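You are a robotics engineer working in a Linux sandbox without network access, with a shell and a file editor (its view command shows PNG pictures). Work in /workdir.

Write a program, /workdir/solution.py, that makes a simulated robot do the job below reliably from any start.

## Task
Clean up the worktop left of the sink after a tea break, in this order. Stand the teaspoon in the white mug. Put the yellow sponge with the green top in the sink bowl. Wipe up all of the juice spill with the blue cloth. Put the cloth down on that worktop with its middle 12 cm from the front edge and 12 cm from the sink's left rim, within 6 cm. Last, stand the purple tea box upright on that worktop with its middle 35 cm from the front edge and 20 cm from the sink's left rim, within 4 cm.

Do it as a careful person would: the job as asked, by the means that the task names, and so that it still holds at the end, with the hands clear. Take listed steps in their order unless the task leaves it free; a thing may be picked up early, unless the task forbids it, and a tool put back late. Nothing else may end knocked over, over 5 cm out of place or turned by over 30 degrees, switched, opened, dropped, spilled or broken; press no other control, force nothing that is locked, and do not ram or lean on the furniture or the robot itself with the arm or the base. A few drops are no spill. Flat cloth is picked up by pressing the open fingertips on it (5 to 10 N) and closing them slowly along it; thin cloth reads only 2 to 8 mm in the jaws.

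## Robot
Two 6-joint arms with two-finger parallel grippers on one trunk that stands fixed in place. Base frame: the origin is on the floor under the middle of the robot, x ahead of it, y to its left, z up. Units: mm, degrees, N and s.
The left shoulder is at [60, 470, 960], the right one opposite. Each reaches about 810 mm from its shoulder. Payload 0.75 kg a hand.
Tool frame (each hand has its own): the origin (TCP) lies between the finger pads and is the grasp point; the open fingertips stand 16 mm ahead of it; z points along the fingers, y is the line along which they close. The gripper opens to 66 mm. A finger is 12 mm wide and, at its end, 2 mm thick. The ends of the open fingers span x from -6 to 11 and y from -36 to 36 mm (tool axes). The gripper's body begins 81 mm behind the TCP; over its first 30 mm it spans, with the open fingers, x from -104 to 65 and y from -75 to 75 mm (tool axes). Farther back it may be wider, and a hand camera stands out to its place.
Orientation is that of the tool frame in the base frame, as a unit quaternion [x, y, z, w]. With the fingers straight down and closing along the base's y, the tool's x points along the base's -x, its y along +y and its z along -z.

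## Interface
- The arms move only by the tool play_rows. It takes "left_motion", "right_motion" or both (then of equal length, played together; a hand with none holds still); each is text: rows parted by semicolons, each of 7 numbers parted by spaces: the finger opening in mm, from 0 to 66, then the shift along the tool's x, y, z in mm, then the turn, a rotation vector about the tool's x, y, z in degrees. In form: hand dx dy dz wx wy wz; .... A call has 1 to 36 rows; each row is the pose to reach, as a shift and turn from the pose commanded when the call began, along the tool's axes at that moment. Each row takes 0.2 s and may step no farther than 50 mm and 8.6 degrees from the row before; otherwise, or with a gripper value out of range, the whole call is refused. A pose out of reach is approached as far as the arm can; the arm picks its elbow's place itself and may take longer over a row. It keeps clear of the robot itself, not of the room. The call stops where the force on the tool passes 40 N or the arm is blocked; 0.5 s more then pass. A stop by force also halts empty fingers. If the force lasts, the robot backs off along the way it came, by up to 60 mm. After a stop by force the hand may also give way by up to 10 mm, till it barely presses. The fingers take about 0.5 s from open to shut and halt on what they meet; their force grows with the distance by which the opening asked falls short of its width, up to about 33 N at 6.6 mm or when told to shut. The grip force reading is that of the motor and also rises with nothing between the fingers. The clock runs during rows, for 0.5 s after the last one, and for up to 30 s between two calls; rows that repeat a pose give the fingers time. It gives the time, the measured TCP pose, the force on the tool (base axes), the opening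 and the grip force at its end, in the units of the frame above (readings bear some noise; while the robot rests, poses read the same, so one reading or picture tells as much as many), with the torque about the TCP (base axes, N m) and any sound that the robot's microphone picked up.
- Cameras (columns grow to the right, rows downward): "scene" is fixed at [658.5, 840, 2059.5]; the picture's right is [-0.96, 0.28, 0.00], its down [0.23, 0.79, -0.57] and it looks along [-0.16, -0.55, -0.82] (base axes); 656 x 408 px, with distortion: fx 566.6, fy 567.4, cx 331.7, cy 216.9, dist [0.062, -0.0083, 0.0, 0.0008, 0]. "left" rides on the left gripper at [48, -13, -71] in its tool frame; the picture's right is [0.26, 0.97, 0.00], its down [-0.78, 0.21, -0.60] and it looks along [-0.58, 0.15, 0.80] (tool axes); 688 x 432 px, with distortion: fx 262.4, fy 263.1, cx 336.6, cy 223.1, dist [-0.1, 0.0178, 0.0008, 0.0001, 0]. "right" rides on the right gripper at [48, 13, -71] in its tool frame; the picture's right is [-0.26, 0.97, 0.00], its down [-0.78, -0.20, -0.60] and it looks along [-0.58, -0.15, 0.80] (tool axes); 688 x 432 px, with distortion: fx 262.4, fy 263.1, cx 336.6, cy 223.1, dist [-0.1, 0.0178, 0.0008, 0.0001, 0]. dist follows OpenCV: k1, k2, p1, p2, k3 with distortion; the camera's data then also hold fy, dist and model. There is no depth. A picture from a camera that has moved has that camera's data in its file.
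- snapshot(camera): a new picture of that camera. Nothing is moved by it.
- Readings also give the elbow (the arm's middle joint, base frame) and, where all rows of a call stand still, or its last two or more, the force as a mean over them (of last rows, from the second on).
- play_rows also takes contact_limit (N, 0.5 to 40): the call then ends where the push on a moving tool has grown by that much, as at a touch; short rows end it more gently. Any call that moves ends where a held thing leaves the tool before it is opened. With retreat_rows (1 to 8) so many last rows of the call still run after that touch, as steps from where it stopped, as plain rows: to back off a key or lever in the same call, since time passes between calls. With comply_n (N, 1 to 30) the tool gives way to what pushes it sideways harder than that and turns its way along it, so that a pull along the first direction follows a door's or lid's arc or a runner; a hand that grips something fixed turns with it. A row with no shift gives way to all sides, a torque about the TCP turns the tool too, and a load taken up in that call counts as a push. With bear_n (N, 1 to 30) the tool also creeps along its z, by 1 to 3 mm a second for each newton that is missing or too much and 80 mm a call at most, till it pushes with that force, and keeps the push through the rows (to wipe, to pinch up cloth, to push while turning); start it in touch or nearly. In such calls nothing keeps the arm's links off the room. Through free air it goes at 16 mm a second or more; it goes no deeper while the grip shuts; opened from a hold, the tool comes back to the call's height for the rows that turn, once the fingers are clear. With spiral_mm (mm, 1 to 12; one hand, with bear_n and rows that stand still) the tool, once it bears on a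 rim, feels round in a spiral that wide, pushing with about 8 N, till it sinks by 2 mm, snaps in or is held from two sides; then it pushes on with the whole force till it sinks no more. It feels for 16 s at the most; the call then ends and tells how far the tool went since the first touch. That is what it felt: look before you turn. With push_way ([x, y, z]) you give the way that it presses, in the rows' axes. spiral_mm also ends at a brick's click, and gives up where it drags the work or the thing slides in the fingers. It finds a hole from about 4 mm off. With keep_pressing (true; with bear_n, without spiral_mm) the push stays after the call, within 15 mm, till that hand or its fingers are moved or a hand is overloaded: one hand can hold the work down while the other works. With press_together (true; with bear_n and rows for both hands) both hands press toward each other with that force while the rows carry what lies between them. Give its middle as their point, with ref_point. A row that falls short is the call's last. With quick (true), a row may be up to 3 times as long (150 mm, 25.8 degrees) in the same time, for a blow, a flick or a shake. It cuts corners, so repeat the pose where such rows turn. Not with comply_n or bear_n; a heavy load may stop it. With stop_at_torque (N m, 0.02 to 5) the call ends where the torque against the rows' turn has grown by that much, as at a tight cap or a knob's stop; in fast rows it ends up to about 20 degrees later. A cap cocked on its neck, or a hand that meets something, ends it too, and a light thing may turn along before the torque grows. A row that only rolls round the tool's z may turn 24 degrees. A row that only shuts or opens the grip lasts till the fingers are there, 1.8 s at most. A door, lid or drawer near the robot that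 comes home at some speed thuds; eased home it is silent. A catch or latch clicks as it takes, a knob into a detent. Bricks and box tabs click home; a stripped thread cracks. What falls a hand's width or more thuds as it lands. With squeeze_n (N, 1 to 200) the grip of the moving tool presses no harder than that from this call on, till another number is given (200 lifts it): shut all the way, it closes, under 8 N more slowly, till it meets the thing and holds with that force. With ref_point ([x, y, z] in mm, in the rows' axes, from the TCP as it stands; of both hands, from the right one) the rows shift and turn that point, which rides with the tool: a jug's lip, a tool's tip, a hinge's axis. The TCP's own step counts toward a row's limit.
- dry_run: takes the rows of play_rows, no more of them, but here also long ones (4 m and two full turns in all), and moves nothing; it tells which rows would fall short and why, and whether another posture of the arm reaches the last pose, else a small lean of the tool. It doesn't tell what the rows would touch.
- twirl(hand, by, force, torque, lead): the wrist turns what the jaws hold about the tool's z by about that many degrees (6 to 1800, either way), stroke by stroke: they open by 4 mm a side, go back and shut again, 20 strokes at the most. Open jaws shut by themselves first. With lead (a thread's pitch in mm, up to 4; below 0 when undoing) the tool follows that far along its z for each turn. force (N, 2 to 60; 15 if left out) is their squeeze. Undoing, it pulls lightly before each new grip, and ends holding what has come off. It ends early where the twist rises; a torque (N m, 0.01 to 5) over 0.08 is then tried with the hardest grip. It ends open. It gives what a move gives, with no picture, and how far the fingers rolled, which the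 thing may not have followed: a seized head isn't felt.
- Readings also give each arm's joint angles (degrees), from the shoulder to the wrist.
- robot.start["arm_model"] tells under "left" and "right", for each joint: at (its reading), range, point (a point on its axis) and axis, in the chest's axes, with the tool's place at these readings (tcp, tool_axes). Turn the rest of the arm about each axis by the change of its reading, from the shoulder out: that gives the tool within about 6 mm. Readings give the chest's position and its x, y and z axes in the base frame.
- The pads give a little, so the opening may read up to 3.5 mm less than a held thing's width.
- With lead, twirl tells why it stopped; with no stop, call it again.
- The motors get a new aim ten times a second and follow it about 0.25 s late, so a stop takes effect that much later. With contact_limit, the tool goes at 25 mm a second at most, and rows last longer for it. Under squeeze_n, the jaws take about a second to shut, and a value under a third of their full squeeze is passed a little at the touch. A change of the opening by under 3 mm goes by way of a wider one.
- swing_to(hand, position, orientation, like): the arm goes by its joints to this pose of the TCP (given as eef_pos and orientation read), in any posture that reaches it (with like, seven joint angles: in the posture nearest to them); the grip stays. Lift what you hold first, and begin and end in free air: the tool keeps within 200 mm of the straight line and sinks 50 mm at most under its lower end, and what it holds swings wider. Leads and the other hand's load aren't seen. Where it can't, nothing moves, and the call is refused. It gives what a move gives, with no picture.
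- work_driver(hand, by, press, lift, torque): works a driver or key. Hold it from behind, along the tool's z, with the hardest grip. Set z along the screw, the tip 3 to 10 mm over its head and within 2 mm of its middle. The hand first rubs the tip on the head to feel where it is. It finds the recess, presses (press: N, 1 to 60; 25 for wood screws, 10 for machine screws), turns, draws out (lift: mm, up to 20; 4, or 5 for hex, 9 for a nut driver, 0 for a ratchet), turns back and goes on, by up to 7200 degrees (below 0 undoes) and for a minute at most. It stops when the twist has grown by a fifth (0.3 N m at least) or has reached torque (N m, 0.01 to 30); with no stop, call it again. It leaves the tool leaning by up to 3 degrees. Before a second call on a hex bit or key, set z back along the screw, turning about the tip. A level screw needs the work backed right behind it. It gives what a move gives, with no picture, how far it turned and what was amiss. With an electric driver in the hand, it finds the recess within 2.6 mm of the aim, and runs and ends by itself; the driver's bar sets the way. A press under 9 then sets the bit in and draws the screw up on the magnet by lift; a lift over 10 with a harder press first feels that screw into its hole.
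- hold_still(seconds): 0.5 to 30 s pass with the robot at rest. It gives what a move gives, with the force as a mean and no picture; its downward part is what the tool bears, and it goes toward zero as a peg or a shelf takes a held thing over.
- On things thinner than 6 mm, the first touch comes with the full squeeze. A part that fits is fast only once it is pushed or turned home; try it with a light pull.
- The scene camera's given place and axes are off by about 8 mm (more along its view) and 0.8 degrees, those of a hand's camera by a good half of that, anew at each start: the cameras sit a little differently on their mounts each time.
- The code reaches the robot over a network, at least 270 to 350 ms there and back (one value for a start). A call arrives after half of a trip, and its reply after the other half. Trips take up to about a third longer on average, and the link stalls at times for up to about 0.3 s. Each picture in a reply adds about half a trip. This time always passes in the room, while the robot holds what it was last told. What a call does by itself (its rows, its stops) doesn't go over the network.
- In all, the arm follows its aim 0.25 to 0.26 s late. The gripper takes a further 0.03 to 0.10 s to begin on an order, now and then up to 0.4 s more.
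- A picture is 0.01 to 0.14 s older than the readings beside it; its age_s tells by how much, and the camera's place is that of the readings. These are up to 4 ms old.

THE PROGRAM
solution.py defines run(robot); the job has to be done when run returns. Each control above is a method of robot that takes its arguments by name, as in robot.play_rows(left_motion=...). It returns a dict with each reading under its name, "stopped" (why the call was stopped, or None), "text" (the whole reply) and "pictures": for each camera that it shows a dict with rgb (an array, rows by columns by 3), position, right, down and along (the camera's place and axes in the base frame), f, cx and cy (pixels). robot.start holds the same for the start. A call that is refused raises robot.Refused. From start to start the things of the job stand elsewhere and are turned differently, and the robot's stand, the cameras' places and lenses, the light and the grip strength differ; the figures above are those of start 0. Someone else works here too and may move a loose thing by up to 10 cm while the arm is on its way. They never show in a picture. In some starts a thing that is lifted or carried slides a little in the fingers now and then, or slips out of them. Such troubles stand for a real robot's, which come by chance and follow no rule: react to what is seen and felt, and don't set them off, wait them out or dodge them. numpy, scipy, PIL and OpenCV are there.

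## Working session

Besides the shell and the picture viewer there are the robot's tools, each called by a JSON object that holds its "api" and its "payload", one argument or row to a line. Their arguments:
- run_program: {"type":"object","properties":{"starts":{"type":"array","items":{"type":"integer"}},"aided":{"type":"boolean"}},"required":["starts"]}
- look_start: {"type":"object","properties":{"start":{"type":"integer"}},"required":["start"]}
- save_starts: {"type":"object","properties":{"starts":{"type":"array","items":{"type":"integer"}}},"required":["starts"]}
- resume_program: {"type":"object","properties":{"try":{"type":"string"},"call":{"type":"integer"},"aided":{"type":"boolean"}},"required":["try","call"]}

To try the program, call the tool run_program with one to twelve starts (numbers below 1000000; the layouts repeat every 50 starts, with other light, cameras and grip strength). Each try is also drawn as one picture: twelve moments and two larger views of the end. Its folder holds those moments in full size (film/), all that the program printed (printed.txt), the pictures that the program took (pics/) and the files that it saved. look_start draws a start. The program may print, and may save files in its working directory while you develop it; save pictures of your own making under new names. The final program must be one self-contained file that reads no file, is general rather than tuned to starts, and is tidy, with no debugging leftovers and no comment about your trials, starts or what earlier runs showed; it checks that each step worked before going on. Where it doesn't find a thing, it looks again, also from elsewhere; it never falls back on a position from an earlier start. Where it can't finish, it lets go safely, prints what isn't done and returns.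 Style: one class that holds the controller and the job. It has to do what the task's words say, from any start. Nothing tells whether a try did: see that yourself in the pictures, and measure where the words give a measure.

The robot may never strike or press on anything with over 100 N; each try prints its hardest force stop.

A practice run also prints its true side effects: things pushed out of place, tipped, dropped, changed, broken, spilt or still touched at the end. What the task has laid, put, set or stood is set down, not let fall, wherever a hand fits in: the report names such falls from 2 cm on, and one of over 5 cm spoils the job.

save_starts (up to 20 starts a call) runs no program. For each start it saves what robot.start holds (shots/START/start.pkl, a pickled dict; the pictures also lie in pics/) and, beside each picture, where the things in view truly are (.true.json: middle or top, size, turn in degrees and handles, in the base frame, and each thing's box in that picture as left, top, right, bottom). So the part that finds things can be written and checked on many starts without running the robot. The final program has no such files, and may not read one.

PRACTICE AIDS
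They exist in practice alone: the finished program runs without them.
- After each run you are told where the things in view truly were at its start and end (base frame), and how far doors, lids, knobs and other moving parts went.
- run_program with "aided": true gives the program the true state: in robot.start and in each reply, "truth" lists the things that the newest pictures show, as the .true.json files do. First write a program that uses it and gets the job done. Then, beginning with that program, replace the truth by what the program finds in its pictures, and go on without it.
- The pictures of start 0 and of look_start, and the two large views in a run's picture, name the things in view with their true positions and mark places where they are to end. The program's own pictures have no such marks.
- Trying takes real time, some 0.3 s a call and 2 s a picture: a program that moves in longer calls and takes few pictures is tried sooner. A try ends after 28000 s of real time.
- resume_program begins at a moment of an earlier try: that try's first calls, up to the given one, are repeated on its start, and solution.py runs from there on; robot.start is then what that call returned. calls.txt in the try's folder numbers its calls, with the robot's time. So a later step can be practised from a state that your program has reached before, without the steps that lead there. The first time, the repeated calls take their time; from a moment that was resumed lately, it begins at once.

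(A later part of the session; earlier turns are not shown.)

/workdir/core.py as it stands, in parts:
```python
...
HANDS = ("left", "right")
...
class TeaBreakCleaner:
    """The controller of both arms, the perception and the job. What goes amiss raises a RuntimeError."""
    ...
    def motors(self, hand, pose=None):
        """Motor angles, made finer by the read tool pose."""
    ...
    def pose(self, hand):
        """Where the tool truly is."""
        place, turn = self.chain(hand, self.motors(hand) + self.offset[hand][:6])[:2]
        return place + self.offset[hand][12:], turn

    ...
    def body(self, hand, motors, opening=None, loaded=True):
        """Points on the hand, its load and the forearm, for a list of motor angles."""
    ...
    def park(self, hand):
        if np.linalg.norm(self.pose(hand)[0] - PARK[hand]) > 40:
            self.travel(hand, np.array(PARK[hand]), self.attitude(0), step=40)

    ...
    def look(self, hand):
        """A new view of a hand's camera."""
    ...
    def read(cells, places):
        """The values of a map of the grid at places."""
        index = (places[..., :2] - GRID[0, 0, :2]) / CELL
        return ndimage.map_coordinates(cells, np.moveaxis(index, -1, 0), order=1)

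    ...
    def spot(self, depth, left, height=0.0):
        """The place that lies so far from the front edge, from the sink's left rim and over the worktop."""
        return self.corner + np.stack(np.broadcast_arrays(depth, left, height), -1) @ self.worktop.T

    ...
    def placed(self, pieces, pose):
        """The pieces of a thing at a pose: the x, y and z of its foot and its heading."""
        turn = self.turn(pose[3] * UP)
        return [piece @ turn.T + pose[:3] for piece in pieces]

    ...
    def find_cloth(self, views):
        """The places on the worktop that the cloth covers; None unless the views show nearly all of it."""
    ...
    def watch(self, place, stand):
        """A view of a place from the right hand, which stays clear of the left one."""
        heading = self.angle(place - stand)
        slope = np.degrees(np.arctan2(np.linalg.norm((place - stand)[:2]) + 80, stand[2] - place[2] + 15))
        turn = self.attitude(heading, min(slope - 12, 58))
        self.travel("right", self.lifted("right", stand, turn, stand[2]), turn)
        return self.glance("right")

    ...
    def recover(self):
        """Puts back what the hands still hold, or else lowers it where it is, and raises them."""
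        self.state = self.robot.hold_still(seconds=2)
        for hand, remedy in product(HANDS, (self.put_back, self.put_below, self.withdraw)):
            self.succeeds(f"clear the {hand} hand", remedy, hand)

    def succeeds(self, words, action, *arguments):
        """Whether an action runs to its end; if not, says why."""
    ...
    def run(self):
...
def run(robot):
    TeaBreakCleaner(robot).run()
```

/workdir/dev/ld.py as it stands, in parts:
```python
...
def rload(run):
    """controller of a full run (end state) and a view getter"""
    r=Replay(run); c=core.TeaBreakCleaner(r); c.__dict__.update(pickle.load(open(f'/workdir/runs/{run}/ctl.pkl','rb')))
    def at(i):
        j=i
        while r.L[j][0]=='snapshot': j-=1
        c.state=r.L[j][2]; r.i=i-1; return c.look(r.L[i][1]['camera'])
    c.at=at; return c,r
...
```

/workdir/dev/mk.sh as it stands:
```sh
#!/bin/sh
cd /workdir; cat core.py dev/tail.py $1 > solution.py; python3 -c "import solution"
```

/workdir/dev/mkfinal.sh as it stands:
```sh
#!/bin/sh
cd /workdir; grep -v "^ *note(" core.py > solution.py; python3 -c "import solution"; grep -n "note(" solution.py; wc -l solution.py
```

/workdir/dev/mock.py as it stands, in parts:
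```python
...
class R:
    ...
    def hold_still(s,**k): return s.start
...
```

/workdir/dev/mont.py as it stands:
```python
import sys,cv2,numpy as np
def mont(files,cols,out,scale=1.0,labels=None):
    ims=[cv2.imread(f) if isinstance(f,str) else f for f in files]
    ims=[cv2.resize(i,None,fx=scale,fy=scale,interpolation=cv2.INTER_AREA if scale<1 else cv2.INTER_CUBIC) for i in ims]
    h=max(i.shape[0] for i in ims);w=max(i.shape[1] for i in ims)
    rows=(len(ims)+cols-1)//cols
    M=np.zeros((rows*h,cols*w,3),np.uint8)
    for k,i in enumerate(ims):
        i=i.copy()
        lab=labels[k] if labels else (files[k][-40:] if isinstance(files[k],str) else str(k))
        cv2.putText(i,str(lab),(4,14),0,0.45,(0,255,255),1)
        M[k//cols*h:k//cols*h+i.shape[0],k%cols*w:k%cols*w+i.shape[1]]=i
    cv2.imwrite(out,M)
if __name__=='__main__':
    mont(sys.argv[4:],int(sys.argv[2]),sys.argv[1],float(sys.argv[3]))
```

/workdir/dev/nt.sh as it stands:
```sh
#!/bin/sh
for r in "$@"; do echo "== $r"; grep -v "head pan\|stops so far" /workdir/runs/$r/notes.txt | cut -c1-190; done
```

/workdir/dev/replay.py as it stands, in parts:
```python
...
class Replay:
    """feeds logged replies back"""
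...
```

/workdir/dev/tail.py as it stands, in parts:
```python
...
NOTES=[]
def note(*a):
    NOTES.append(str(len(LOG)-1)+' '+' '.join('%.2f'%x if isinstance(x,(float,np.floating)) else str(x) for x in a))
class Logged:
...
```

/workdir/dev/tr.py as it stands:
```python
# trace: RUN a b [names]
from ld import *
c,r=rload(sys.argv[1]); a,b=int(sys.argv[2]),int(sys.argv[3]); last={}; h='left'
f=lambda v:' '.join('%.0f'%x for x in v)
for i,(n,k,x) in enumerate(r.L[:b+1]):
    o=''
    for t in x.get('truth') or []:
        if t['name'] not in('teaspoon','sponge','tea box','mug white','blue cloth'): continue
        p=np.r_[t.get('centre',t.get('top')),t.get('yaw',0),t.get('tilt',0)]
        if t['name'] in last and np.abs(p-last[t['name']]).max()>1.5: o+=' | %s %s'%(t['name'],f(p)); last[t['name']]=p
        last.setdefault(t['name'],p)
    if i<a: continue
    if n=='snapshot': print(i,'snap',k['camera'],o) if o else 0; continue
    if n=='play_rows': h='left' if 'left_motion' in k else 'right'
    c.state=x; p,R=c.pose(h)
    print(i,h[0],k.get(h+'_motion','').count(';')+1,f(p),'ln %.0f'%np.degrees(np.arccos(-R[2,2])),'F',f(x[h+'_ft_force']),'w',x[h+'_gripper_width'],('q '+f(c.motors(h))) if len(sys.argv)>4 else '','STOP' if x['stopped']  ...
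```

View /workdir/v/a.jpg

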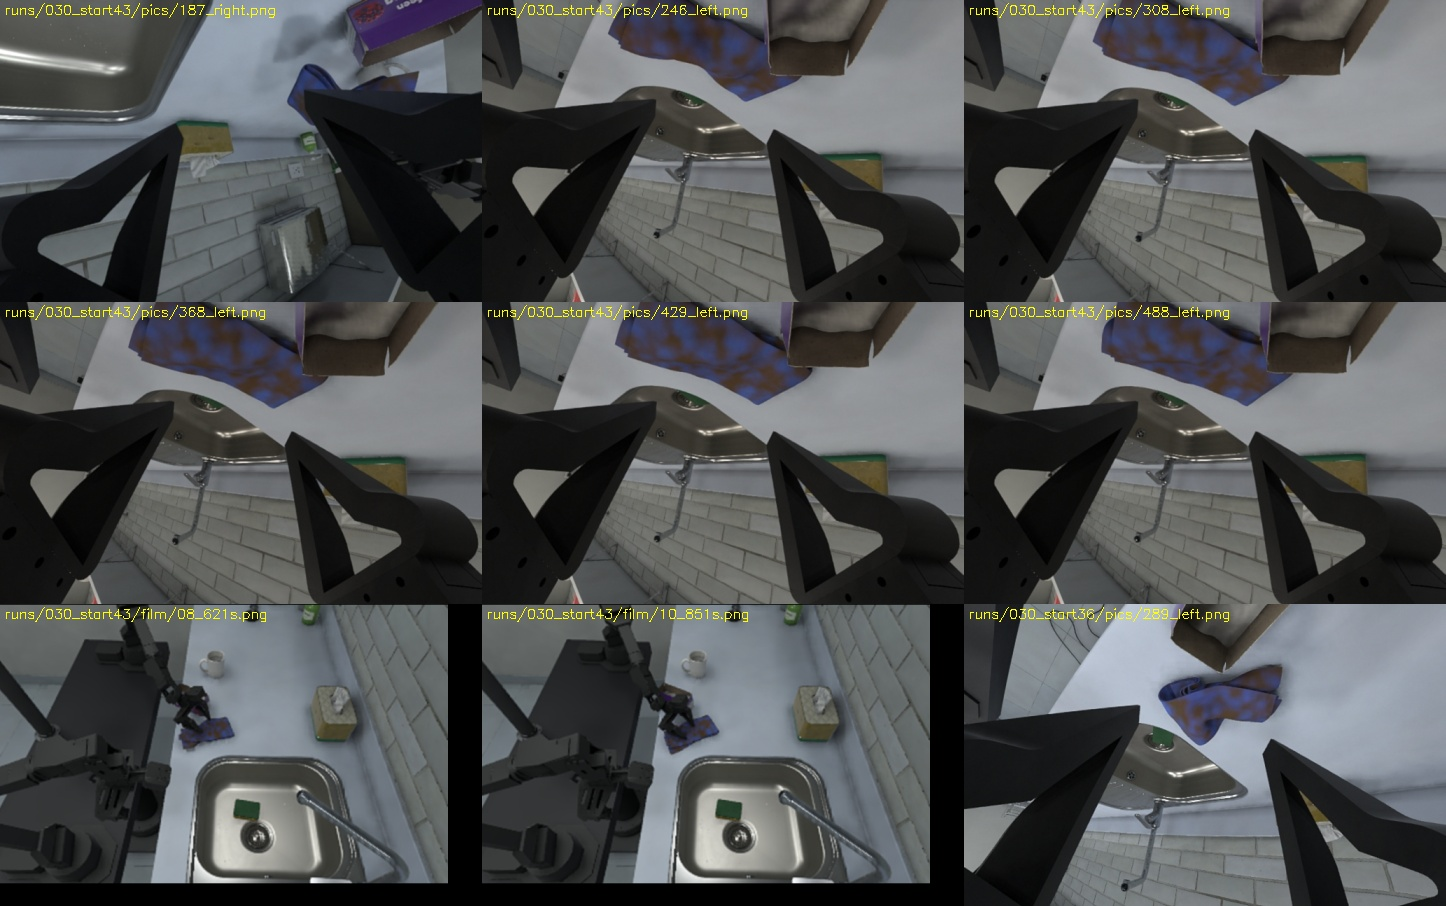

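```bash
cd /workdir; grep -n "note(" core.py | cut -c1-170
```

```text
605:            note('level', hand, heights[np.argmin(blurs)])
988:            note(name, 'found', found, 'closer', closer - found, agreement, 'shift', shift @ turn)
1015:            note('box blocked', self.pose(hand)[0] - above, self.width(hand))
1033:        note(name, 'gripped', (self.pose(hand)[0] - place) @ self.attitudes[hand], self.width(hand))
1074:        note('release', choice[0], place, beyond - place)
1083:        note('set down', load['name'], place, self.pose(hand)[0], self.width(hand))
1101:            note('clings', side, (np.linalg.norm(pixels - tip, axis=1) < 18).sum())
1181:            note('insertion', choice[0])
1189:        note('spoon down', place, self.pose(hand)[0] - place)
1213:        note('handle', pose - poses[0], shown, agreement)
1236:        note('sponge area', area)
1281:        note('cloth', middle, place, self.pose(hand)[0])
1284:        note('cloth width', self.width(hand))
1314:        note('wipe', aim - places[0], self.pose(hand)[0])
1334:            note('juice left', self.spill.sum())
1345:        note('cloth at', self.cloth is None or self.cloth.mean(0) - goal)
1355:        note('box at', pose, goal)
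```

```bash
cd /workdir && cp solution.py dev/final_v8.py && cat dev/tail.py dev/res.py dev/ver.py dev/sn2.py && sh dev/mk.sh
```

```text
import pickle, time, traceback
np.set_printoptions(precision=1,suppress=True,linewidth=200)
NOTES=[]
def note(*a):
    NOTES.append(str(len(LOG)-1)+' '+' '.join('%.2f'%x if isinstance(x,(float,np.floating)) else str(x) for x in a))
class Logged:
    def __init__(s,robot):
        global LOG
        s.r=robot; s.start=robot.start; s.Refused=robot.Refused; LOG=s.log=[('start',{},robot.start)]; s.truth={}; s.take(robot.start)
    def take(s,r):
        for t in r.get('truth') or []: s.truth[t['name']]=t
    def __getattr__(s,n):
        f=getattr(s.r,n)
        def g(**k):
            r=f(**k); s.log.append((n,k,r)); s.take(r)
            if n!='snapshot':
                extra=[l[:200] for l in r['text'].split('\n') if not l.startswith(('time_s','left_','right_','chest')) and 'joints allow' not in l]
                if extra: note('t',r['time_s'],extra)
            return r
        return g
def run(robot):
    r=Logged(robot); c=TeaBreakCleaner(r)
    try: experiment(c,r) if 'experiment' in globals() else c.run()
    except Exception: note(traceback.format_exc()); print('CRASH',traceback.format_exc()[-300:])
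    finally:
        pickle.dump(r.log,open('log.pkl','wb')); open('notes.txt','w').write('\n'.join(NOTES)+'\n')
        pickle.dump({k:v for k,v in c.__dict__.items() if k not in('robot','views','state') and not callable(v)},open('ctl.pkl','wb'))
# prints a stub that rebuilds the controller for resume_program
import sys,base64; sys.path.insert(0,'dev')
from replay import *; import core
r=Replay(sys.argv[1]); c=core.TeaBreakCleaner(r); so=sys.stdout; sys.stdout=sys.stderr; c.survey(); c.calibrate(); sys.stdout=so
d={k:v for k,v in c.__dict__.items() if k not in('robot','views','state')}
import zlib
print("import base64,zlib\nSAVED=%r"%base64.b64encode(zlib.compress(pickle.dumps(d))))
print('''def run(robot):
    r=Logged(robot); c=TeaBreakCleaner.__new__(TeaBreakCleaner); c.__dict__.update(pickle.loads(zlib.decompress(base64.b64decode(SAVED)))); c.robot=r; c.views=[]
    c.state=r.hold_still(seconds=0.5)
    for h in HANDS: c.aim[h]=c.motors(h); c.way[h]=np.zeros(6); c.attitudes[h]=c.pose(h)[1]; c.opening[h]=66 if c.state[h+'_gripper_width']>62 else 0
    try: experiment(c,r)
    finally: pickle.dump(r.log,open('log.pkl','wb'))''')
from ld import *
for d in sorted(glob.glob('/workdir/runs/%s_*'%sys.argv[1])):
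    L=pickle.load(open(d+'/log.pkl','rb')); T={}
    for i,(n,k,x) in enumerate(L): T.update({t['name']:dict(t,i=i) for t in x.get('truth') or []})
    s=T['sink bowl']['top']; o=np.array([s[0]-335.5,s[1]+217]); N=open(d+'/notes.txt').read().split('\n')
    print(d[-12:],'spoon',(np.array(T['teaspoon']['centre'])-T['mug']['centre']).round(),T['teaspoon']['i'],'cloth',(T['blue cloth']['centre'][:2]-o-120).round(),'box',(T['tea box']['centre'][:2]-o-[350,200]).round(),T['tea box']['tilt'],'w',[l.split()[-1] for l in N if 'spoon gripped' in l],'juice',[l.split()[-1] for l in N if 'juice left' in l])
# RUN:i RUN:j ... cols
import pickle,sys,numpy as np; sys.path.insert(0,'/workdir/dev')
from mont import mont
cols=int(sys.argv[1]); S=[];N=[]
for a in sys.argv[2:]:
    run,rng=a.split(':'); L=pickle.load(open(f'/workdir/runs/{run}/log.pkl','rb'))
    for part in rng.split(','):
        lo,hi=(map(int,part.split('-')) if '-' in part else (int(part),)*2)
        for i in range(lo,min(hi+1,len(L))):
            n,k,r=L[i]
            if n=='snapshot': S.append(list(r['pictures'].values())[0]['rgb'][...,::-1]); N.append(run.split('start')[1]+':'+str(i))
mont([(255*(s/255.)**.7).astype(np.uint8) for s in S],cols,'/workdir/v/a.jpg',min(1,1700/cols/688),N)
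```

{"api": "run_program", "payload": {
  "starts": [43,21,36,34],
  "aided": true
}}

```text
start 43: the program ran to its end; ended at 396 s after 215 calls; force stops 0; side effects: none; picture: runs/031_start43/film.png
truly, at the start (base frame, mm): teaspoon middle [536.0, 196.0, 857.0], turned -19.0 degrees; mug white top [434.0, 354.0, 857.0], turned -169.0 degrees; sponge middle [477.0, -57.0, 866.0]; sink bowl top [625.0, -317.0, 712.0], turned -90.0 degrees; blue cloth middle [344.0, -203.0, 856.0], its own corners [[295.0, -90.0, 851.0], [297.0, -108.0, 860.0], [311.0, -93.0, 857.0], [309.0, -98.0, 855.0]], 27% lying open; left worktop top [638.0, 530.0, 850.0], turned -90.0 degrees; tea box middle [340.0, 141.0, 889.0], turned 154.0 degrees; sink plug middle [610.0, 809.0, 873.0], turned -90.0 degrees; dish brush middle [615.0, 994.0, 870.0], turned -85.0 degrees; mug middle [417.0, 350.0, 897.0], turned -169.0 degrees
truly, at the end (base frame, mm): mug white top [434.0, 354.0, 857.0], turned -169.0 degrees; sponge middle [563.0, -257.0, 725.0]; sink bowl top [625.0, -317.0, 712.0], turned -90.0 degrees; blue cloth middle [404.0, -11.0, 866.0], its own corners [[309.0, -68.0, 856.0], [309.0, -42.0, 891.0], [296.0, -32.0, 888.0], [304.0, -38.0, 887.0]], 21% lying open; left worktop top [638.0, 530.0, 850.0], turned -90.0 degrees; tea box middle [634.0, 103.0, 889.0], turned 148.0 degrees; mug middle [417.0, 350.0, 897.0], turned -169.0 degrees
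truly, parts that move: tap lever turns from 0 (shut) to 24 (open) degrees: -0 at the start, -0 to -0 on the way, -0 at the end; tap spout turns from 0 (shut) to 100 (open) degrees: 0 at the start, 0 to 0 on the way, 0 at the end
The job is done.

start 21: the program ran to its end; ended at 408 s after 219 calls; force stops 1, the hardest at 40 N; side effects: none; picture: runs/031_start21/film.png
truly, at the start (base frame, mm): teaspoon middle [573.0, 154.0, 857.0], turned 6.0 degrees; mug white top [575.0, 381.0, 857.0], turned -159.0 degrees; sponge middle [350.0, -29.0, 866.0]; sink bowl top [625.0, -317.0, 712.0], turned -90.0 degrees; blue cloth middle [344.0, -203.0, 856.0], its own corners [[295.0, -90.0, 851.0], [297.0, -108.0, 860.0], [311.0, -93.0, 857.0], [309.0, -98.0, 855.0]], 27% lying open; tea box middle [423.0, 123.0, 889.0], turned -75.0 degrees; sink plug middle [588.0, 830.0, 873.0], turned -90.0 degrees; dish brush middle [593.0, 1015.0, 870.0], turned -85.0 degrees
truly, at the end (base frame, mm): sponge middle [555.0, -258.0, 742.0]; sink bowl top [625.0, -317.0, 712.0], turned -90.0 degrees; blue cloth middle [405.0, 17.0, 865.0], its own corners [[307.0, -32.0, 856.0], [312.0, -10.0, 888.0], [300.0, -3.0, 884.0], [308.0, -13.0, 880.0]], 21% lying open; tea box middle [636.0, 101.0, 889.0], turned -33.0 degrees; mug middle [558.0, 374.0, 897.0], turned -159.0 degrees
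truly, parts that move: tap lever turns from 0 (shut) to 24 (open) degrees: -0 at the start, -0 to -0 on the way, -0 at the end; left sink cupboard door turns from 0 (shut) to 105 (open) degrees: 0 at the start, 0 to 0 on the way, 0 at the end; tap spout turns from 0 (shut) to 100 (open) degrees: 0 at the start, 0 to 0 on the way, 0 at the end
The job is done.

start 36: the program ran to its end; ended at 426 s after 229 calls; force stops 0; side effects: none; picture: runs/031_start36/film.png
truly, at the start (base frame, mm): teaspoon middle [516.0, 150.0, 857.0], turned -168.0 degrees; mug white top [467.0, 352.0, 857.0], turned -161.0 degrees; sponge middle [319.0, -33.0, 866.0]; sink bowl top [625.0, -317.0, 712.0], turned -90.0 degrees; blue cloth middle [344.0, -203.0, 856.0], its own corners [[295.0, -90.0, 851.0], [297.0, -108.0, 860.0], [311.0, -93.0, 857.0], [309.0, -98.0, 855.0]], 27% lying open; left worktop top [638.0, 530.0, 850.0], turned -90.0 degrees; tea box middle [325.0, 139.0, 889.0], turned -71.0 degrees; mug middle [450.0, 346.0, 897.0], turned -161.0 degrees
truly, at the end (base frame, mm): mug white top [468.0, 354.0, 857.0], turned -164.0 degrees; sponge middle [562.0, -274.0, 725.0]; sink bowl top [625.0, -317.0, 712.0], turned -90.0 degrees; blue cloth middle [426.0, 20.0, 866.0], its own corners [[467.0, 126.0, 865.0], [479.0, 109.0, 884.0], [496.0, 107.0, 880.0], [487.0, 105.0, 880.0]], 21% lying open; left worktop top [638.0, 530.0, 850.0], turned -90.0 degrees; tea box middle [635.0, 100.0, 889.0], turned -33.0 degrees; mug middle [451.0, 349.0, 897.0], turned -164.0 degrees
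truly, parts that move: tap lever turns from 0 (shut) to 24 (open) degrees: -0 at the start, -0 to -0 on the way, -0 at the end; left sink cupboard door turns from 0 (shut) to 105 (open) degrees: 0 at the start, 0 to 0 on the way, 0 at the end; tap spout turns from 0 (shut) to 100 (open) degrees: 0 at the start, 0 to 0 on the way, 0 at the end
The job is done.

start 34: the program ran to its end; ended at 477 s after 248 calls; force stops 2, the hardest at 40 N; side effects: none; picture: runs/031_start34/film.png
truly, at the start (base frame, mm): teaspoon middle [421.0, 217.0, 857.0], turned 84.0 degrees; mug white top [535.0, 256.0, 857.0], turned -23.0 degrees; sponge middle [347.0, 22.0, 866.0]; sink bowl top [625.0, -317.0, 712.0], turned -90.0 degrees; blue cloth middle [344.0, -203.0, 856.0], its own corners [[295.0, -90.0, 851.0], [297.0, -108.0, 860.0], [311.0, -93.0, 857.0], [309.0, -98.0, 855.0]], 27% lying open; tea box middle [329.0, 172.0, 889.0], turned -79.0 degrees; mug middle [552.0, 249.0, 897.0], turned -23.0 degrees
truly, at the end (base frame, mm): teaspoon middle [553.0, 248.0, 919.0], turned 154.0 degrees; mug white top [535.0, 256.0, 857.0], turned -23.0 degrees; sponge middle [554.0, -264.0, 741.0]; sink bowl top [625.0, -317.0, 712.0], turned -90.0 degrees; blue cloth middle [411.0, 15.0, 866.0], its own corners [[325.0, -53.0, 852.0], [327.0, -37.0, 886.0], [312.0, -31.0, 884.0], [321.0, -36.0, 881.0]], 20% lying open; tea box middle [631.0, 96.0, 889.0], turned -3.0 degrees; mug middle [552.0, 249.0, 897.0], turned -23.0 degrees
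truly, parts that move: left sink cupboard door turns from 0 (shut) to 105 (open) degrees: 0 at the start, 0 to 0 on the way, 0 at the end; tap spout turns from 0 (shut) to 100 (open) degrees: 0 at the start, 0 to 0 on the way, 0 at the end; tap lever turns from 0 (shut) to 24 (open) degrees: -0 at the start, -0 to -0 on the way, -0 at the end
put the sponge in the sink: the right arm was stopped: stopped in row 3 (right hand): the force on the tool passed its limit at 40 N (the readings are from after the stop); the commanded pose is now the measured one
The job is done.
```

```bash
cd /workdir; sh dev/nt.sh 031_start34 031_start21 | cut -c1-170; sh dev/nt.sh 031_start36 031_start43 | grep "==\|cloth\|wipe\|release"; cd dev; python3 tr.py 031_start36 30 229 | grep "mug"; cat replay.py
```

```text
== 031_start34
34 level left -3.00
34 level right 0.00
40 spoon found [424.  257.6 850.   83. ] closer [-1.   0.1  0.   0. ] 0.99 shift [ 0.2 -1.   0. ]
51 spoon gripped [-1.2  0.2  0.5] 7.30
52 insertion 1.86
67 spoon down [528.8 249.6 971. ] [ 0.9  0.1 -3. ]
79 handle [  3.7  -4.1   0.  336. ] 0.88 0.99
86 sponge found [341.2  17.4 850.  106. ] closer [-0.3 -0.6  0.   0. ] 0.99 shift [ 0.5  0.5 -0. ]
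88 sponge gripped [ 0.5 -1.6 -2.2] 52.50
89 release 2.42 [ 544.1 -266.   735.6] [ 74.2 -29.9   6. ]
104 set down sponge [ 544.1 -266.   735.6] [ 550.4 -265.6  728.5] 28.20
149 sponge area 6560.00
162 cloth [ 334.7 -205.5  850. ] [ 329.2 -190.8  875. ] [ 330.3 -193.8  874.6]
168 cloth width 9.40
179 wipe [  0.   0. -12.] [573.2 -11.8 879.6]
192 juice left 0
193 release 4.56 [386.7  15.4 874.3] [-20.3  -8.2  30.5]
201 set down cloth [386.7  15.4 874.3] [386.8  14.  882.3] 8.60
210 cloth at [  7.5 -10.2   0. ]
216 tea box found [325.7 168.2 850.  100.5] closer [-0.3  1.5  0.   0. ] 0.99 shift [ 1.  -0.  -1.1]
231 tea box gripped [-0.6  0.6 -0.6] 59.90
232 release 11.13 [623.6  85.4 917.9] [0. 0. 3.]
242 set down tea box [623.6  85.4 917.9] [625.3  86.7 917.3] 59.90
247 box at [629.5  84.6 850.   -5. ] [628.9  94.  850. ]
== 031_start21
34 level left 2.00
34 level right 3.00
45 spoon found [622.  155.6 850.    4. ] closer [-2.5 -0.1  0.   1. ] 0.57 shift [-2.7  1.1  0.2]
56 spoon gripped [ 1.8 -0.3  1.1] 7.30
57 insertion 6.50
72 spoon down [579.5 380.2 967.5] [ 0.9 -1.1  1. ]
84 handle [  4.   -1.    0.  332.5] 1.00 1.00
91 sponge found [354.5 -30.8 850.   80.5] closer [-1.   0.2  0.  -0.5] 0.99 shift [-0.  1.  0.]
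93 sponge gripped [1.4 2.2 3.9] 26.20
94 release 3.08 [ 560.9 -261.9  729.1] [ 48.9 -63.3   6. ]
105 set down sponge [ 560.9 -261.9  729.1] [ 562.4 -262.1  726.8] 23.20
111 clings 1 0
113 clings -1 0
115 sponge area 8336.00
130 cloth [ 347.3 -203.4  850. ] [ 337.7 -179.7  875. ] [ 339.2 -183.1  872. ]
136 cloth width 9.10
148 wipe [  0.   0. -15.] [562.4 -19.2 878.2]
161 juice left 0
162 release 3.96 [386.6  22.7 871.4] [-21.7   2.8  30.5]
171 set down cloth [386.6  22.7 871.4] [389.1  21.9 877.4] 8.40
180 cloth at [ 5.6 -4.8  0. ]
186 tea box found [443.5 153.  850.   90.5] closer [ 1. -6.  0.  1.] 0.99 shift [-4.   1.   4.5]
201 tea box gripped [-1.2  0.7  1.9] 62.20
202 release 0.14 [640.7  96.6 916.6] [0. 0. 3.]
213 set down tea box [640.7  96.6 916.6] [642.6  96.  918.2] 59.60
218 box at [643.1  96.5 850.  148.5] [638.2  96.8 850. ]
== 031_start36
104 release 3.08 [ 557.3 -265.9  731.9] [ 48.7 -63.5   6. ]
139 cloth [ 346.9 -203.9  850. ] [ 337.3 -180.1  875. ] [ 337.8 -181.9  870.8]
146 cloth width 9.50
159 wipe [  0.   0. -18.] [564.2 -24.3 876.7]
173 release 11.98 [440.9  36.3 870.3] [13.1 17.4 30.6]
182 set down cloth [440.9  36.3 870.3] [442.2  32.7 879.1] 9.00
191 cloth at [19.4 -0.9  0. ]
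213 release 0.13 [639.3  96.7 916.2] [0. 0. 3.]
== 031_start43
90 release 1.67 [ 550.  -264.3  732.7] [ 79.4 -10.1   6. ]
124 cloth [ 340.1 -204.7  850. ] [ 330.7 -180.8  875. ] [ 333.1 -182.9  871.9]
131 cloth width 8.80
144 wipe [  0.   0. -18.] [554.7 -23.3 876.9]
158 release 10.34 [379.2  -5.  871.2] [-21.6  -2.7  30.6]
168 set down cloth [379.2  -5.  871.2] [379.7  -6.  878.4] 8.50
177 cloth at [  2.4 -29.3   0. ]
199 release 0.05 [634.6  93.9 916.9] [0. 0. 3.]
83 l 2 469 347 965 ln 92 F -3 -1 7 w 29.9    | teaspoon 484 341 921 148 68 | mug white 468 354 857 -164 0
import pickle,sys,numpy as np
sys.path.insert(0,'/workdir')
np.set_printoptions(precision=1,suppress=True,linewidth=200)
class End(Exception): pass
class Replay:
    """feeds logged replies back"""
    class Refused(Exception): pass
    def __init__(s,run):
        s.L=pickle.load(open(f'/workdir/runs/{run}/log.pkl','rb')); s.start=s.L[0][2]; s.i=0
    def __getattr__(s,n):
        def g(**k):
            s.i+=1
            if s.i>=len(s.L) or s.L[s.i][0]!=n: raise End(f'{s.i} {n}')
            return s.L[s.i][2]
        return g
    def truth(s,i=None):
        T={}
        for n,k,r in s.L[:(s.i if i is None else i)+1]:
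            for t in r.get('truth') or []: T[t['name']]=t
        return T
def view_at(c,i):
    r=c.robot; j=i
    while r.L[j][0]=='snapshot': j-=1
    h=r.L[i][1]['camera']; c.state=r.L[j][2]; r.i=i-1
    if h!='scene': c.opening[h]=min(66,round(c.state[h+'_gripper_width']))
    return c.look(h)
```

```bash
cd /workdir/dev; python3 tr.py 031_start34 86 116 q; python3 tr.py 031_start34 116 248 q | grep STOP; echo; python3 tr.py 031_start21 1 219 q | grep -B3 -A2 STOP; python3 tr.py 031_start36 72 85
```

```text
87 r 8 343 20 878 ln 6 F 4 6 8 w 65.9 q 59 45 55 4 73 -49   | sponge 352 23 873 0 0
88 r 6 342 19 874 ln 5 F 1 1 5 w 52.5 q 59 45 55 4 72 -49   | sponge 350 21 873 0 0
89 r 5 342 18 900 ln 5 F -1 -2 -9 w 49.8 q 59 45 51 4 78 -49   | sponge 349 20 888 0 0
90 r 29 543 -263 772 ln 5 F 3 2 6 w 28.1 q 25 46 76 -4 52 48   | sponge 550 -258 761 0 0
91 r 4 545 -265 757 ln 5 F -9 -3 6 w 28.1 q 25 47 75 -4 50 48   | sponge 552 -259 746 0 0
92 r 2 545 -266 754 ln 5 F -12 -6 5 w 28.1 q 25 48 75 -4 50 48   | sponge 552 -260 744 0 0
93 r 2 546 -266 752 ln 5 F -11 -4 6 w 28.1 q 25 48 75 -4 50 48   | sponge 553 -260 742 0 0
94 r 2 546 -266 750 ln 6 F -11 -5 7 w 28.1 q 25 48 75 -4 49 48  
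95 r 2 547 -266 749 ln 6 F -10 -5 7 w 28.1 q 25 48 75 -5 49 48   | sponge 554 -260 740 0 0
96 r 2 547 -266 747 ln 6 F -12 -6 10 w 28.0 q 25 49 75 -5 49 48  
97 r 2 548 -266 745 ln 6 F -14 -6 11 w 28.0 q 25 49 75 -5 49 48  
98 r 2 548 -265 743 ln 6 F -10 -4 11 w 28.1 q 25 49 75 -5 48 48  
99 r 2 549 -265 741 ln 6 F -10 -5 12 w 28.1 q 25 49 75 -5 48 48   | sponge 556 -260 738 0 0
100 r 2 548 -266 735 ln 6 F -9 -5 11 w 28.1 q 25 50 75 -5 47 48   | sponge 555 -261 740 0 0
101 r 2 548 -266 733 ln 6 F -14 -7 12 w 28.1 q 25 51 75 -5 47 48  
102 r 2 549 -266 731 ln 6 F -13 -6 12 w 28.1 q 25 51 75 -5 47 48  
103 r 2 549 -266 729 ln 6 F -14 -8 14 w 28.2 q 25 51 75 -5 47 48  
104 r 2 550 -266 728 ln 6 F -11 -6 16 w 28.2 q 25 51 74 -5 47 49  
105 r 2 548 -271 727 ln 5 F -6 -2 0 w 44.3 q 24 51 74 -5 48 47 STOP  | sponge 554 -264 741 0 0
106 r 3 549 -272 726 ln 6 F -12 -9 19 w 63.4 q 24 51 75 -6 47 47  
107 r 9 552 -271 727 ln 6 F 18 8 0 w 65.8 q 24 52 73 -5 49 47 STOP 
108 r 1 552 -271 727 ln 6 F 14 5 1 w 66.0 q 24 52 73 -5 49 47  
109 l 2 270 480 1131 ln 1 F 2 -1 1 w 66.0 q -4 -27 102 0 104 -4  
110 l 2 273 480 1126 ln 1 F -8 1 -10 w 66.0 q -4 -26 102 0 104 -4  
111 l 2 273 479 1126 ln 0 F 11 2 10 w 66.0 q -4 -26 103 0 104 -4  
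112 r 2 552 -271 727 ln 6 F 10 4 0 w 66.0 q 24 52 73 -5 48 47  
113 r 6 548 -272 781 ln 5 F -0 0 -9 w 66.0 q 24 46 73 -5 55 46  
114 r 17 546 -271 1023 ln 6 F -25 -10 -10 w 66.0 q 24 33 49 -4 91 43  
115 r 9 310 -312 1139 ln 0 F 12 7 8 w 66.0 q 33 -11 87 0 101 23  

103 r 3 561 -263 729 ln 0 F -16 -7 6 w 26.2 q 22 56 64 2 61 77   | sponge 554 -257 744 0 0
104 r 2 561 -263 727 ln 0 F -20 -8 8 w 26.2 q 22 56 64 2 61 77   | sponge 554 -258 742 0 0
105 r 2 562 -262 727 ln 0 F -23 -9 10 w 23.2 q 22 57 63 2 61 77  
106 r 2 562 -264 727 ln 0 F -0 -1 -1 w 44.0 q 22 56 64 1 61 77 STOP 
107 r 3 562 -265 727 ln 0 F -22 -11 13 w 64.9 q 22 56 64 1 61 77  
108 r 9 607 -327 726 ln 0 F -15 -4 6 w 66.0 q 14 62 52 1 67 70  
72 l 2 471 349 1065 ln 92 F 2 1 8 w 7.0    | teaspoon 472 352 1033 150 81
73 r 18 480 -103 1057 ln 58 F -17 -10 -3 w 66.2   
75 l 8 470 348 982 ln 92 F 4 0 7 w 6.9    | teaspoon 470 350 950 151 80
76 l 2 470 349 978 ln 92 F 1 1 8 w 6.9    | teaspoon 470 350 946 151 80
77 l 2 470 349 976 ln 92 F 2 1 8 w 6.9    | teaspoon 470 350 943 151 80
78 l 2 470 348 972 ln 92 F 1 1 7 w 6.9    | teaspoon 470 349 939 152 80
79 l 2 470 347 969 ln 92 F 1 -0 6 w 6.9    | teaspoon 469 349 937 152 80
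80 l 2 470 347 967 ln 92 F 1 0 7 w 6.9    | teaspoon 469 349 934 154 80
81 l 2 469 347 965 ln 92 F -4 2 10 w 6.9   
82 l 2 469 347 966 ln 93 F -2 1 11 w 6.9    | teaspoon 469 349 933 151 81
83 l 2 469 347 965 ln 92 F -3 -1 7 w 29.9    | teaspoon 484 341 921 148 68 | mug white 468 354 857 -164 0
84 l 5 433 370 972 ln 92 F 10 -1 -12 w 30.0   
85 l 4 431 370 1031 ln 92 F -2 1 -11 w 66.0   
```

```bash
cd /workdir; cat > dev/res2.py <<'E'
# res2.py RUN : stub that rebuilds the controller from the end state of a logged run
import sys,base64,zlib
print("import base64,zlib\nSAVED=%r"%base64.b64encode(zlib.compress(open(f'/workdir/runs/{sys.argv[1]}/ctl.pkl','rb').read())))
print('''def run(robot):
    r=Logged(robot); c=TeaBreakCleaner.__new__(TeaBreakCleaner); c.__dict__.update(pickle.loads(zlib.decompress(base64.b64decode(SAVED)))); c.robot=r; c.views=[]
    c.state=r.hold_still(seconds=0.5)
    for h in HANDS: c.aim[h]=c.motors(h); c.way[h]=np.zeros(6); c.attitudes[h]=c.pose(h)[1]; c.opening[h]=66 if c.state[h+'_gripper_width']>62 else 0
    try: experiment(c,r)
    except Exception: note(traceback.format_exc()); print('CRASH',traceback.format_exc()[-300:])
    finally:
        pickle.dump(r.log,open('log.pkl','wb')); open('notes.txt','w').write('\\n'.join(NOTES)+'\\n')
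        pickle.dump({k:v for k,v in c.__dict__.items() if k not in('robot','views','state') and not callable(v)},open('ctl.pkl','wb'))''')
E
python3 dev/res2.py 031_start43 > /tmp/e.py; cat >> /tmp/e.py <<'E'
def experiment(c,r):
    c.places={'tea box':np.array([338,141,850,154.]),'mug':np.array([432,354,850,-169.])}
    c.cloth=c.find_cloth([c.look('left')]) if c.find_cloth([c.look('left')]) is not None else c.cloth
    for a in range(2):
        c.attempt=a
        if c.succeeds('pinch',c.pinch_cloth,'left'): break
        c.look('left'); c.watch(c.pose('left')[0],c.spot(120,-140,200)); c.park('right')
        c.recover()
E
python3 - <<'E'
s=open('/workdir/dev/ld.py').read()
s=s.replace("r=Replay(run); c=core.TeaBreakCleaner(r); c.__dict__","r=Replay(run); c=core.TeaBreakCleaner.__new__(core.TeaBreakCleaner); c.robot=r; c.views=[]; c.state=r.start; c.__dict__")
open('/workdir/dev/ld.py','w').write(s)
E
sh dev/mk.sh /tmp/e.py
```

```text
(no output)
```

{"api": "resume_program", "payload": {
  "try": "030_start43",
  "call": 208,
  "aided": true
}}

```text
start 43: the program ran to its end; ended at 427 s after 20 calls; force stops 0; side effects: blue cloth is still touched; picture: runs/032_start43/film.png
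truly, at the start (base frame, mm): teaspoon middle [536.0, 196.0, 857.0], turned -19.0 degrees; mug white top [434.0, 354.0, 857.0], turned -169.0 degrees; sponge middle [477.0, -57.0, 866.0]; sink bowl top [625.0, -317.0, 712.0], turned -90.0 degrees; blue cloth middle [344.0, -203.0, 856.0], its own corners [[295.0, -90.0, 851.0], [297.0, -108.0, 860.0], [311.0, -93.0, 857.0], [309.0, -98.0, 855.0]], 27% lying open; left worktop top [638.0, 530.0, 850.0], turned -90.0 degrees; tea box middle [340.0, 141.0, 889.0], turned 154.0 degrees; sink plug middle [610.0, 809.0, 873.0], turned -90.0 degrees; dish brush middle [615.0, 994.0, 870.0], turned -85.0 degrees; mug middle [417.0, 350.0, 897.0], turned -169.0 degrees
truly, at the end (base frame, mm): mug white top [434.0, 354.0, 857.0], turned -169.0 degrees; sponge middle [570.0, -260.0, 725.0]; sink bowl top [625.0, -317.0, 712.0], turned -90.0 degrees; blue cloth middle [402.0, 3.0, 874.0], its own corners [[317.0, -77.0, 885.0], [332.0, -51.0, 894.0], [315.0, -49.0, 894.0], [315.0, -54.0, 891.0]], 21% lying open; left worktop top [638.0, 530.0, 850.0], turned -90.0 degrees; tea box middle [343.0, 140.0, 889.0], turned 153.0 degrees; mug middle [417.0, 350.0, 897.0], turned -169.0 degrees
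truly, parts that move: tap lever turns from 0 (shut) to 24 (open) degrees: -0 at the start, -0 to -0 on the way, -0 at the end; left sink cupboard door turns from 0 (shut) to 105 (open) degrees: 0 at the start, 0 to 0 on the way, 0 at the end; tap spout turns from 0 (shut) to 100 (open) degrees: 0 at the start, 0 to 0 on the way, 0 at the end
```

```bash
cd /workdir/dev; sh nt.sh 032_start43; python3 tr.py 032_start43 1 30 q; python3 - <<'E'
from ld import *
from core import *
c,r=rload('032_start43')
for i in range(5,14):
    if r.L[i][0]!='play_rows': continue
    c.state=r.L[i][2]; P=c.body('left',[c.motors('left')],66,False)
    ob=[ConvexHull(p).equations for p in c.placed(c.shapes['tea box'][0][1],np.array([340,141,850,154.]))]
    d=(P@ob[0][:,:3].T+ob[0][:,3]).max(1); p,R=c.pose('left'); print(i,d.min().round(1),(P[d.argmin()]-p)@R)
E
cd ..; python3 dev/mont.py v/a.jpg 2 1.2 runs/032_start43/film/0[5789]*.png
```

```text
== 032_start43
13 cloth [401.    3.7 850. ] [395.8   6.  875. ] [394.3   0.8 885.4]
19 cloth width 4.30
1 l 1 350 82 995 ln 41 F 2 -1 6 w 66.2 q 53 3 108 -2 29 0  
4 l 3 348 77 980 ln 39 F -7 12 -2 w 66.2 q 54 5 107 -2 29 0  
6 l 10 397 6 904 ln 45 F 2 -3 6 w 66.2 q 63 29 90 -53 36 77  
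7 l 4 395 4 888 ln 45 F 1 -3 6 w 66.2 q 63 31 91 -57 34 81  
8 l 2 394 4 886 ln 45 F 1 -2 8 w 66.2 q 63 31 92 -58 33 81  
9 l 2 394 3 886 ln 46 F 0 -2 9 w 66.2 q 63 31 92 -59 33 82  
10 l 2 395 3 886 ln 46 F -3 1 12 w 66.2 q 63 31 92 -59 33 82  
11 l 2 394 2 886 ln 46 F -2 -0 15 w 66.2 q 64 31 92 -60 33 83  
12 l 2 394 1 885 ln 47 F -6 4 17 w 66.2 q 64 31 92 -61 33 83   | blue cloth 403 4 863 0 0
13 l 2 394 1 885 ln 47 F -7 5 20 w 66.2 q 64 31 92 -61 33 83   | tea box 341 140 890 153 2
14 l 1 393 -1 885 ln 47 F -7 5 19 w 54.8 q 64 31 92 -61 33 83  
15 l 1 394 -0 885 ln 47 F -5 4 18 w 41.1 q 64 31 92 -61 33 83  
16 l 1 394 -0 885 ln 47 F -4 0 18 w 32.4 q 64 31 92 -61 33 83  
17 l 1 394 -0 885 ln 47 F -3 1 18 w 20.1 q 64 31 92 -61 33 83   | blue cloth 403 2 863 0 0
18 l 1 394 -0 885 ln 47 F -4 2 19 w 10.9 q 64 31 92 -61 33 83  
19 l 1 395 0 885 ln 47 F -3 2 19 w 4.3 q 64 31 92 -62 33 83   | tea box 343 139 889 153 1
20 l 5 394 6 918 ln 43 F -0 -0 -9 w 4.1 q 63 28 88 -47 39 72   | blue cloth 402 3 874 0 0
6 2.9 [ 26.5  68.  -60. ]
7 -0.7 [ 25.6  74.8 -81. ]
8 -1.3 [ 25.6  74.8 -81. ]
9 -1.3 [ 25.6  74.8 -81. ]
10 -1.2 [ 25.6  74.8 -81. ]
11 -0.4 [ 25.6  74.8 -81. ]
12 -0.2 [ 25.6  74.8 -81. ]
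13 0.0 [ 25.6  74.8 -81. ]
```

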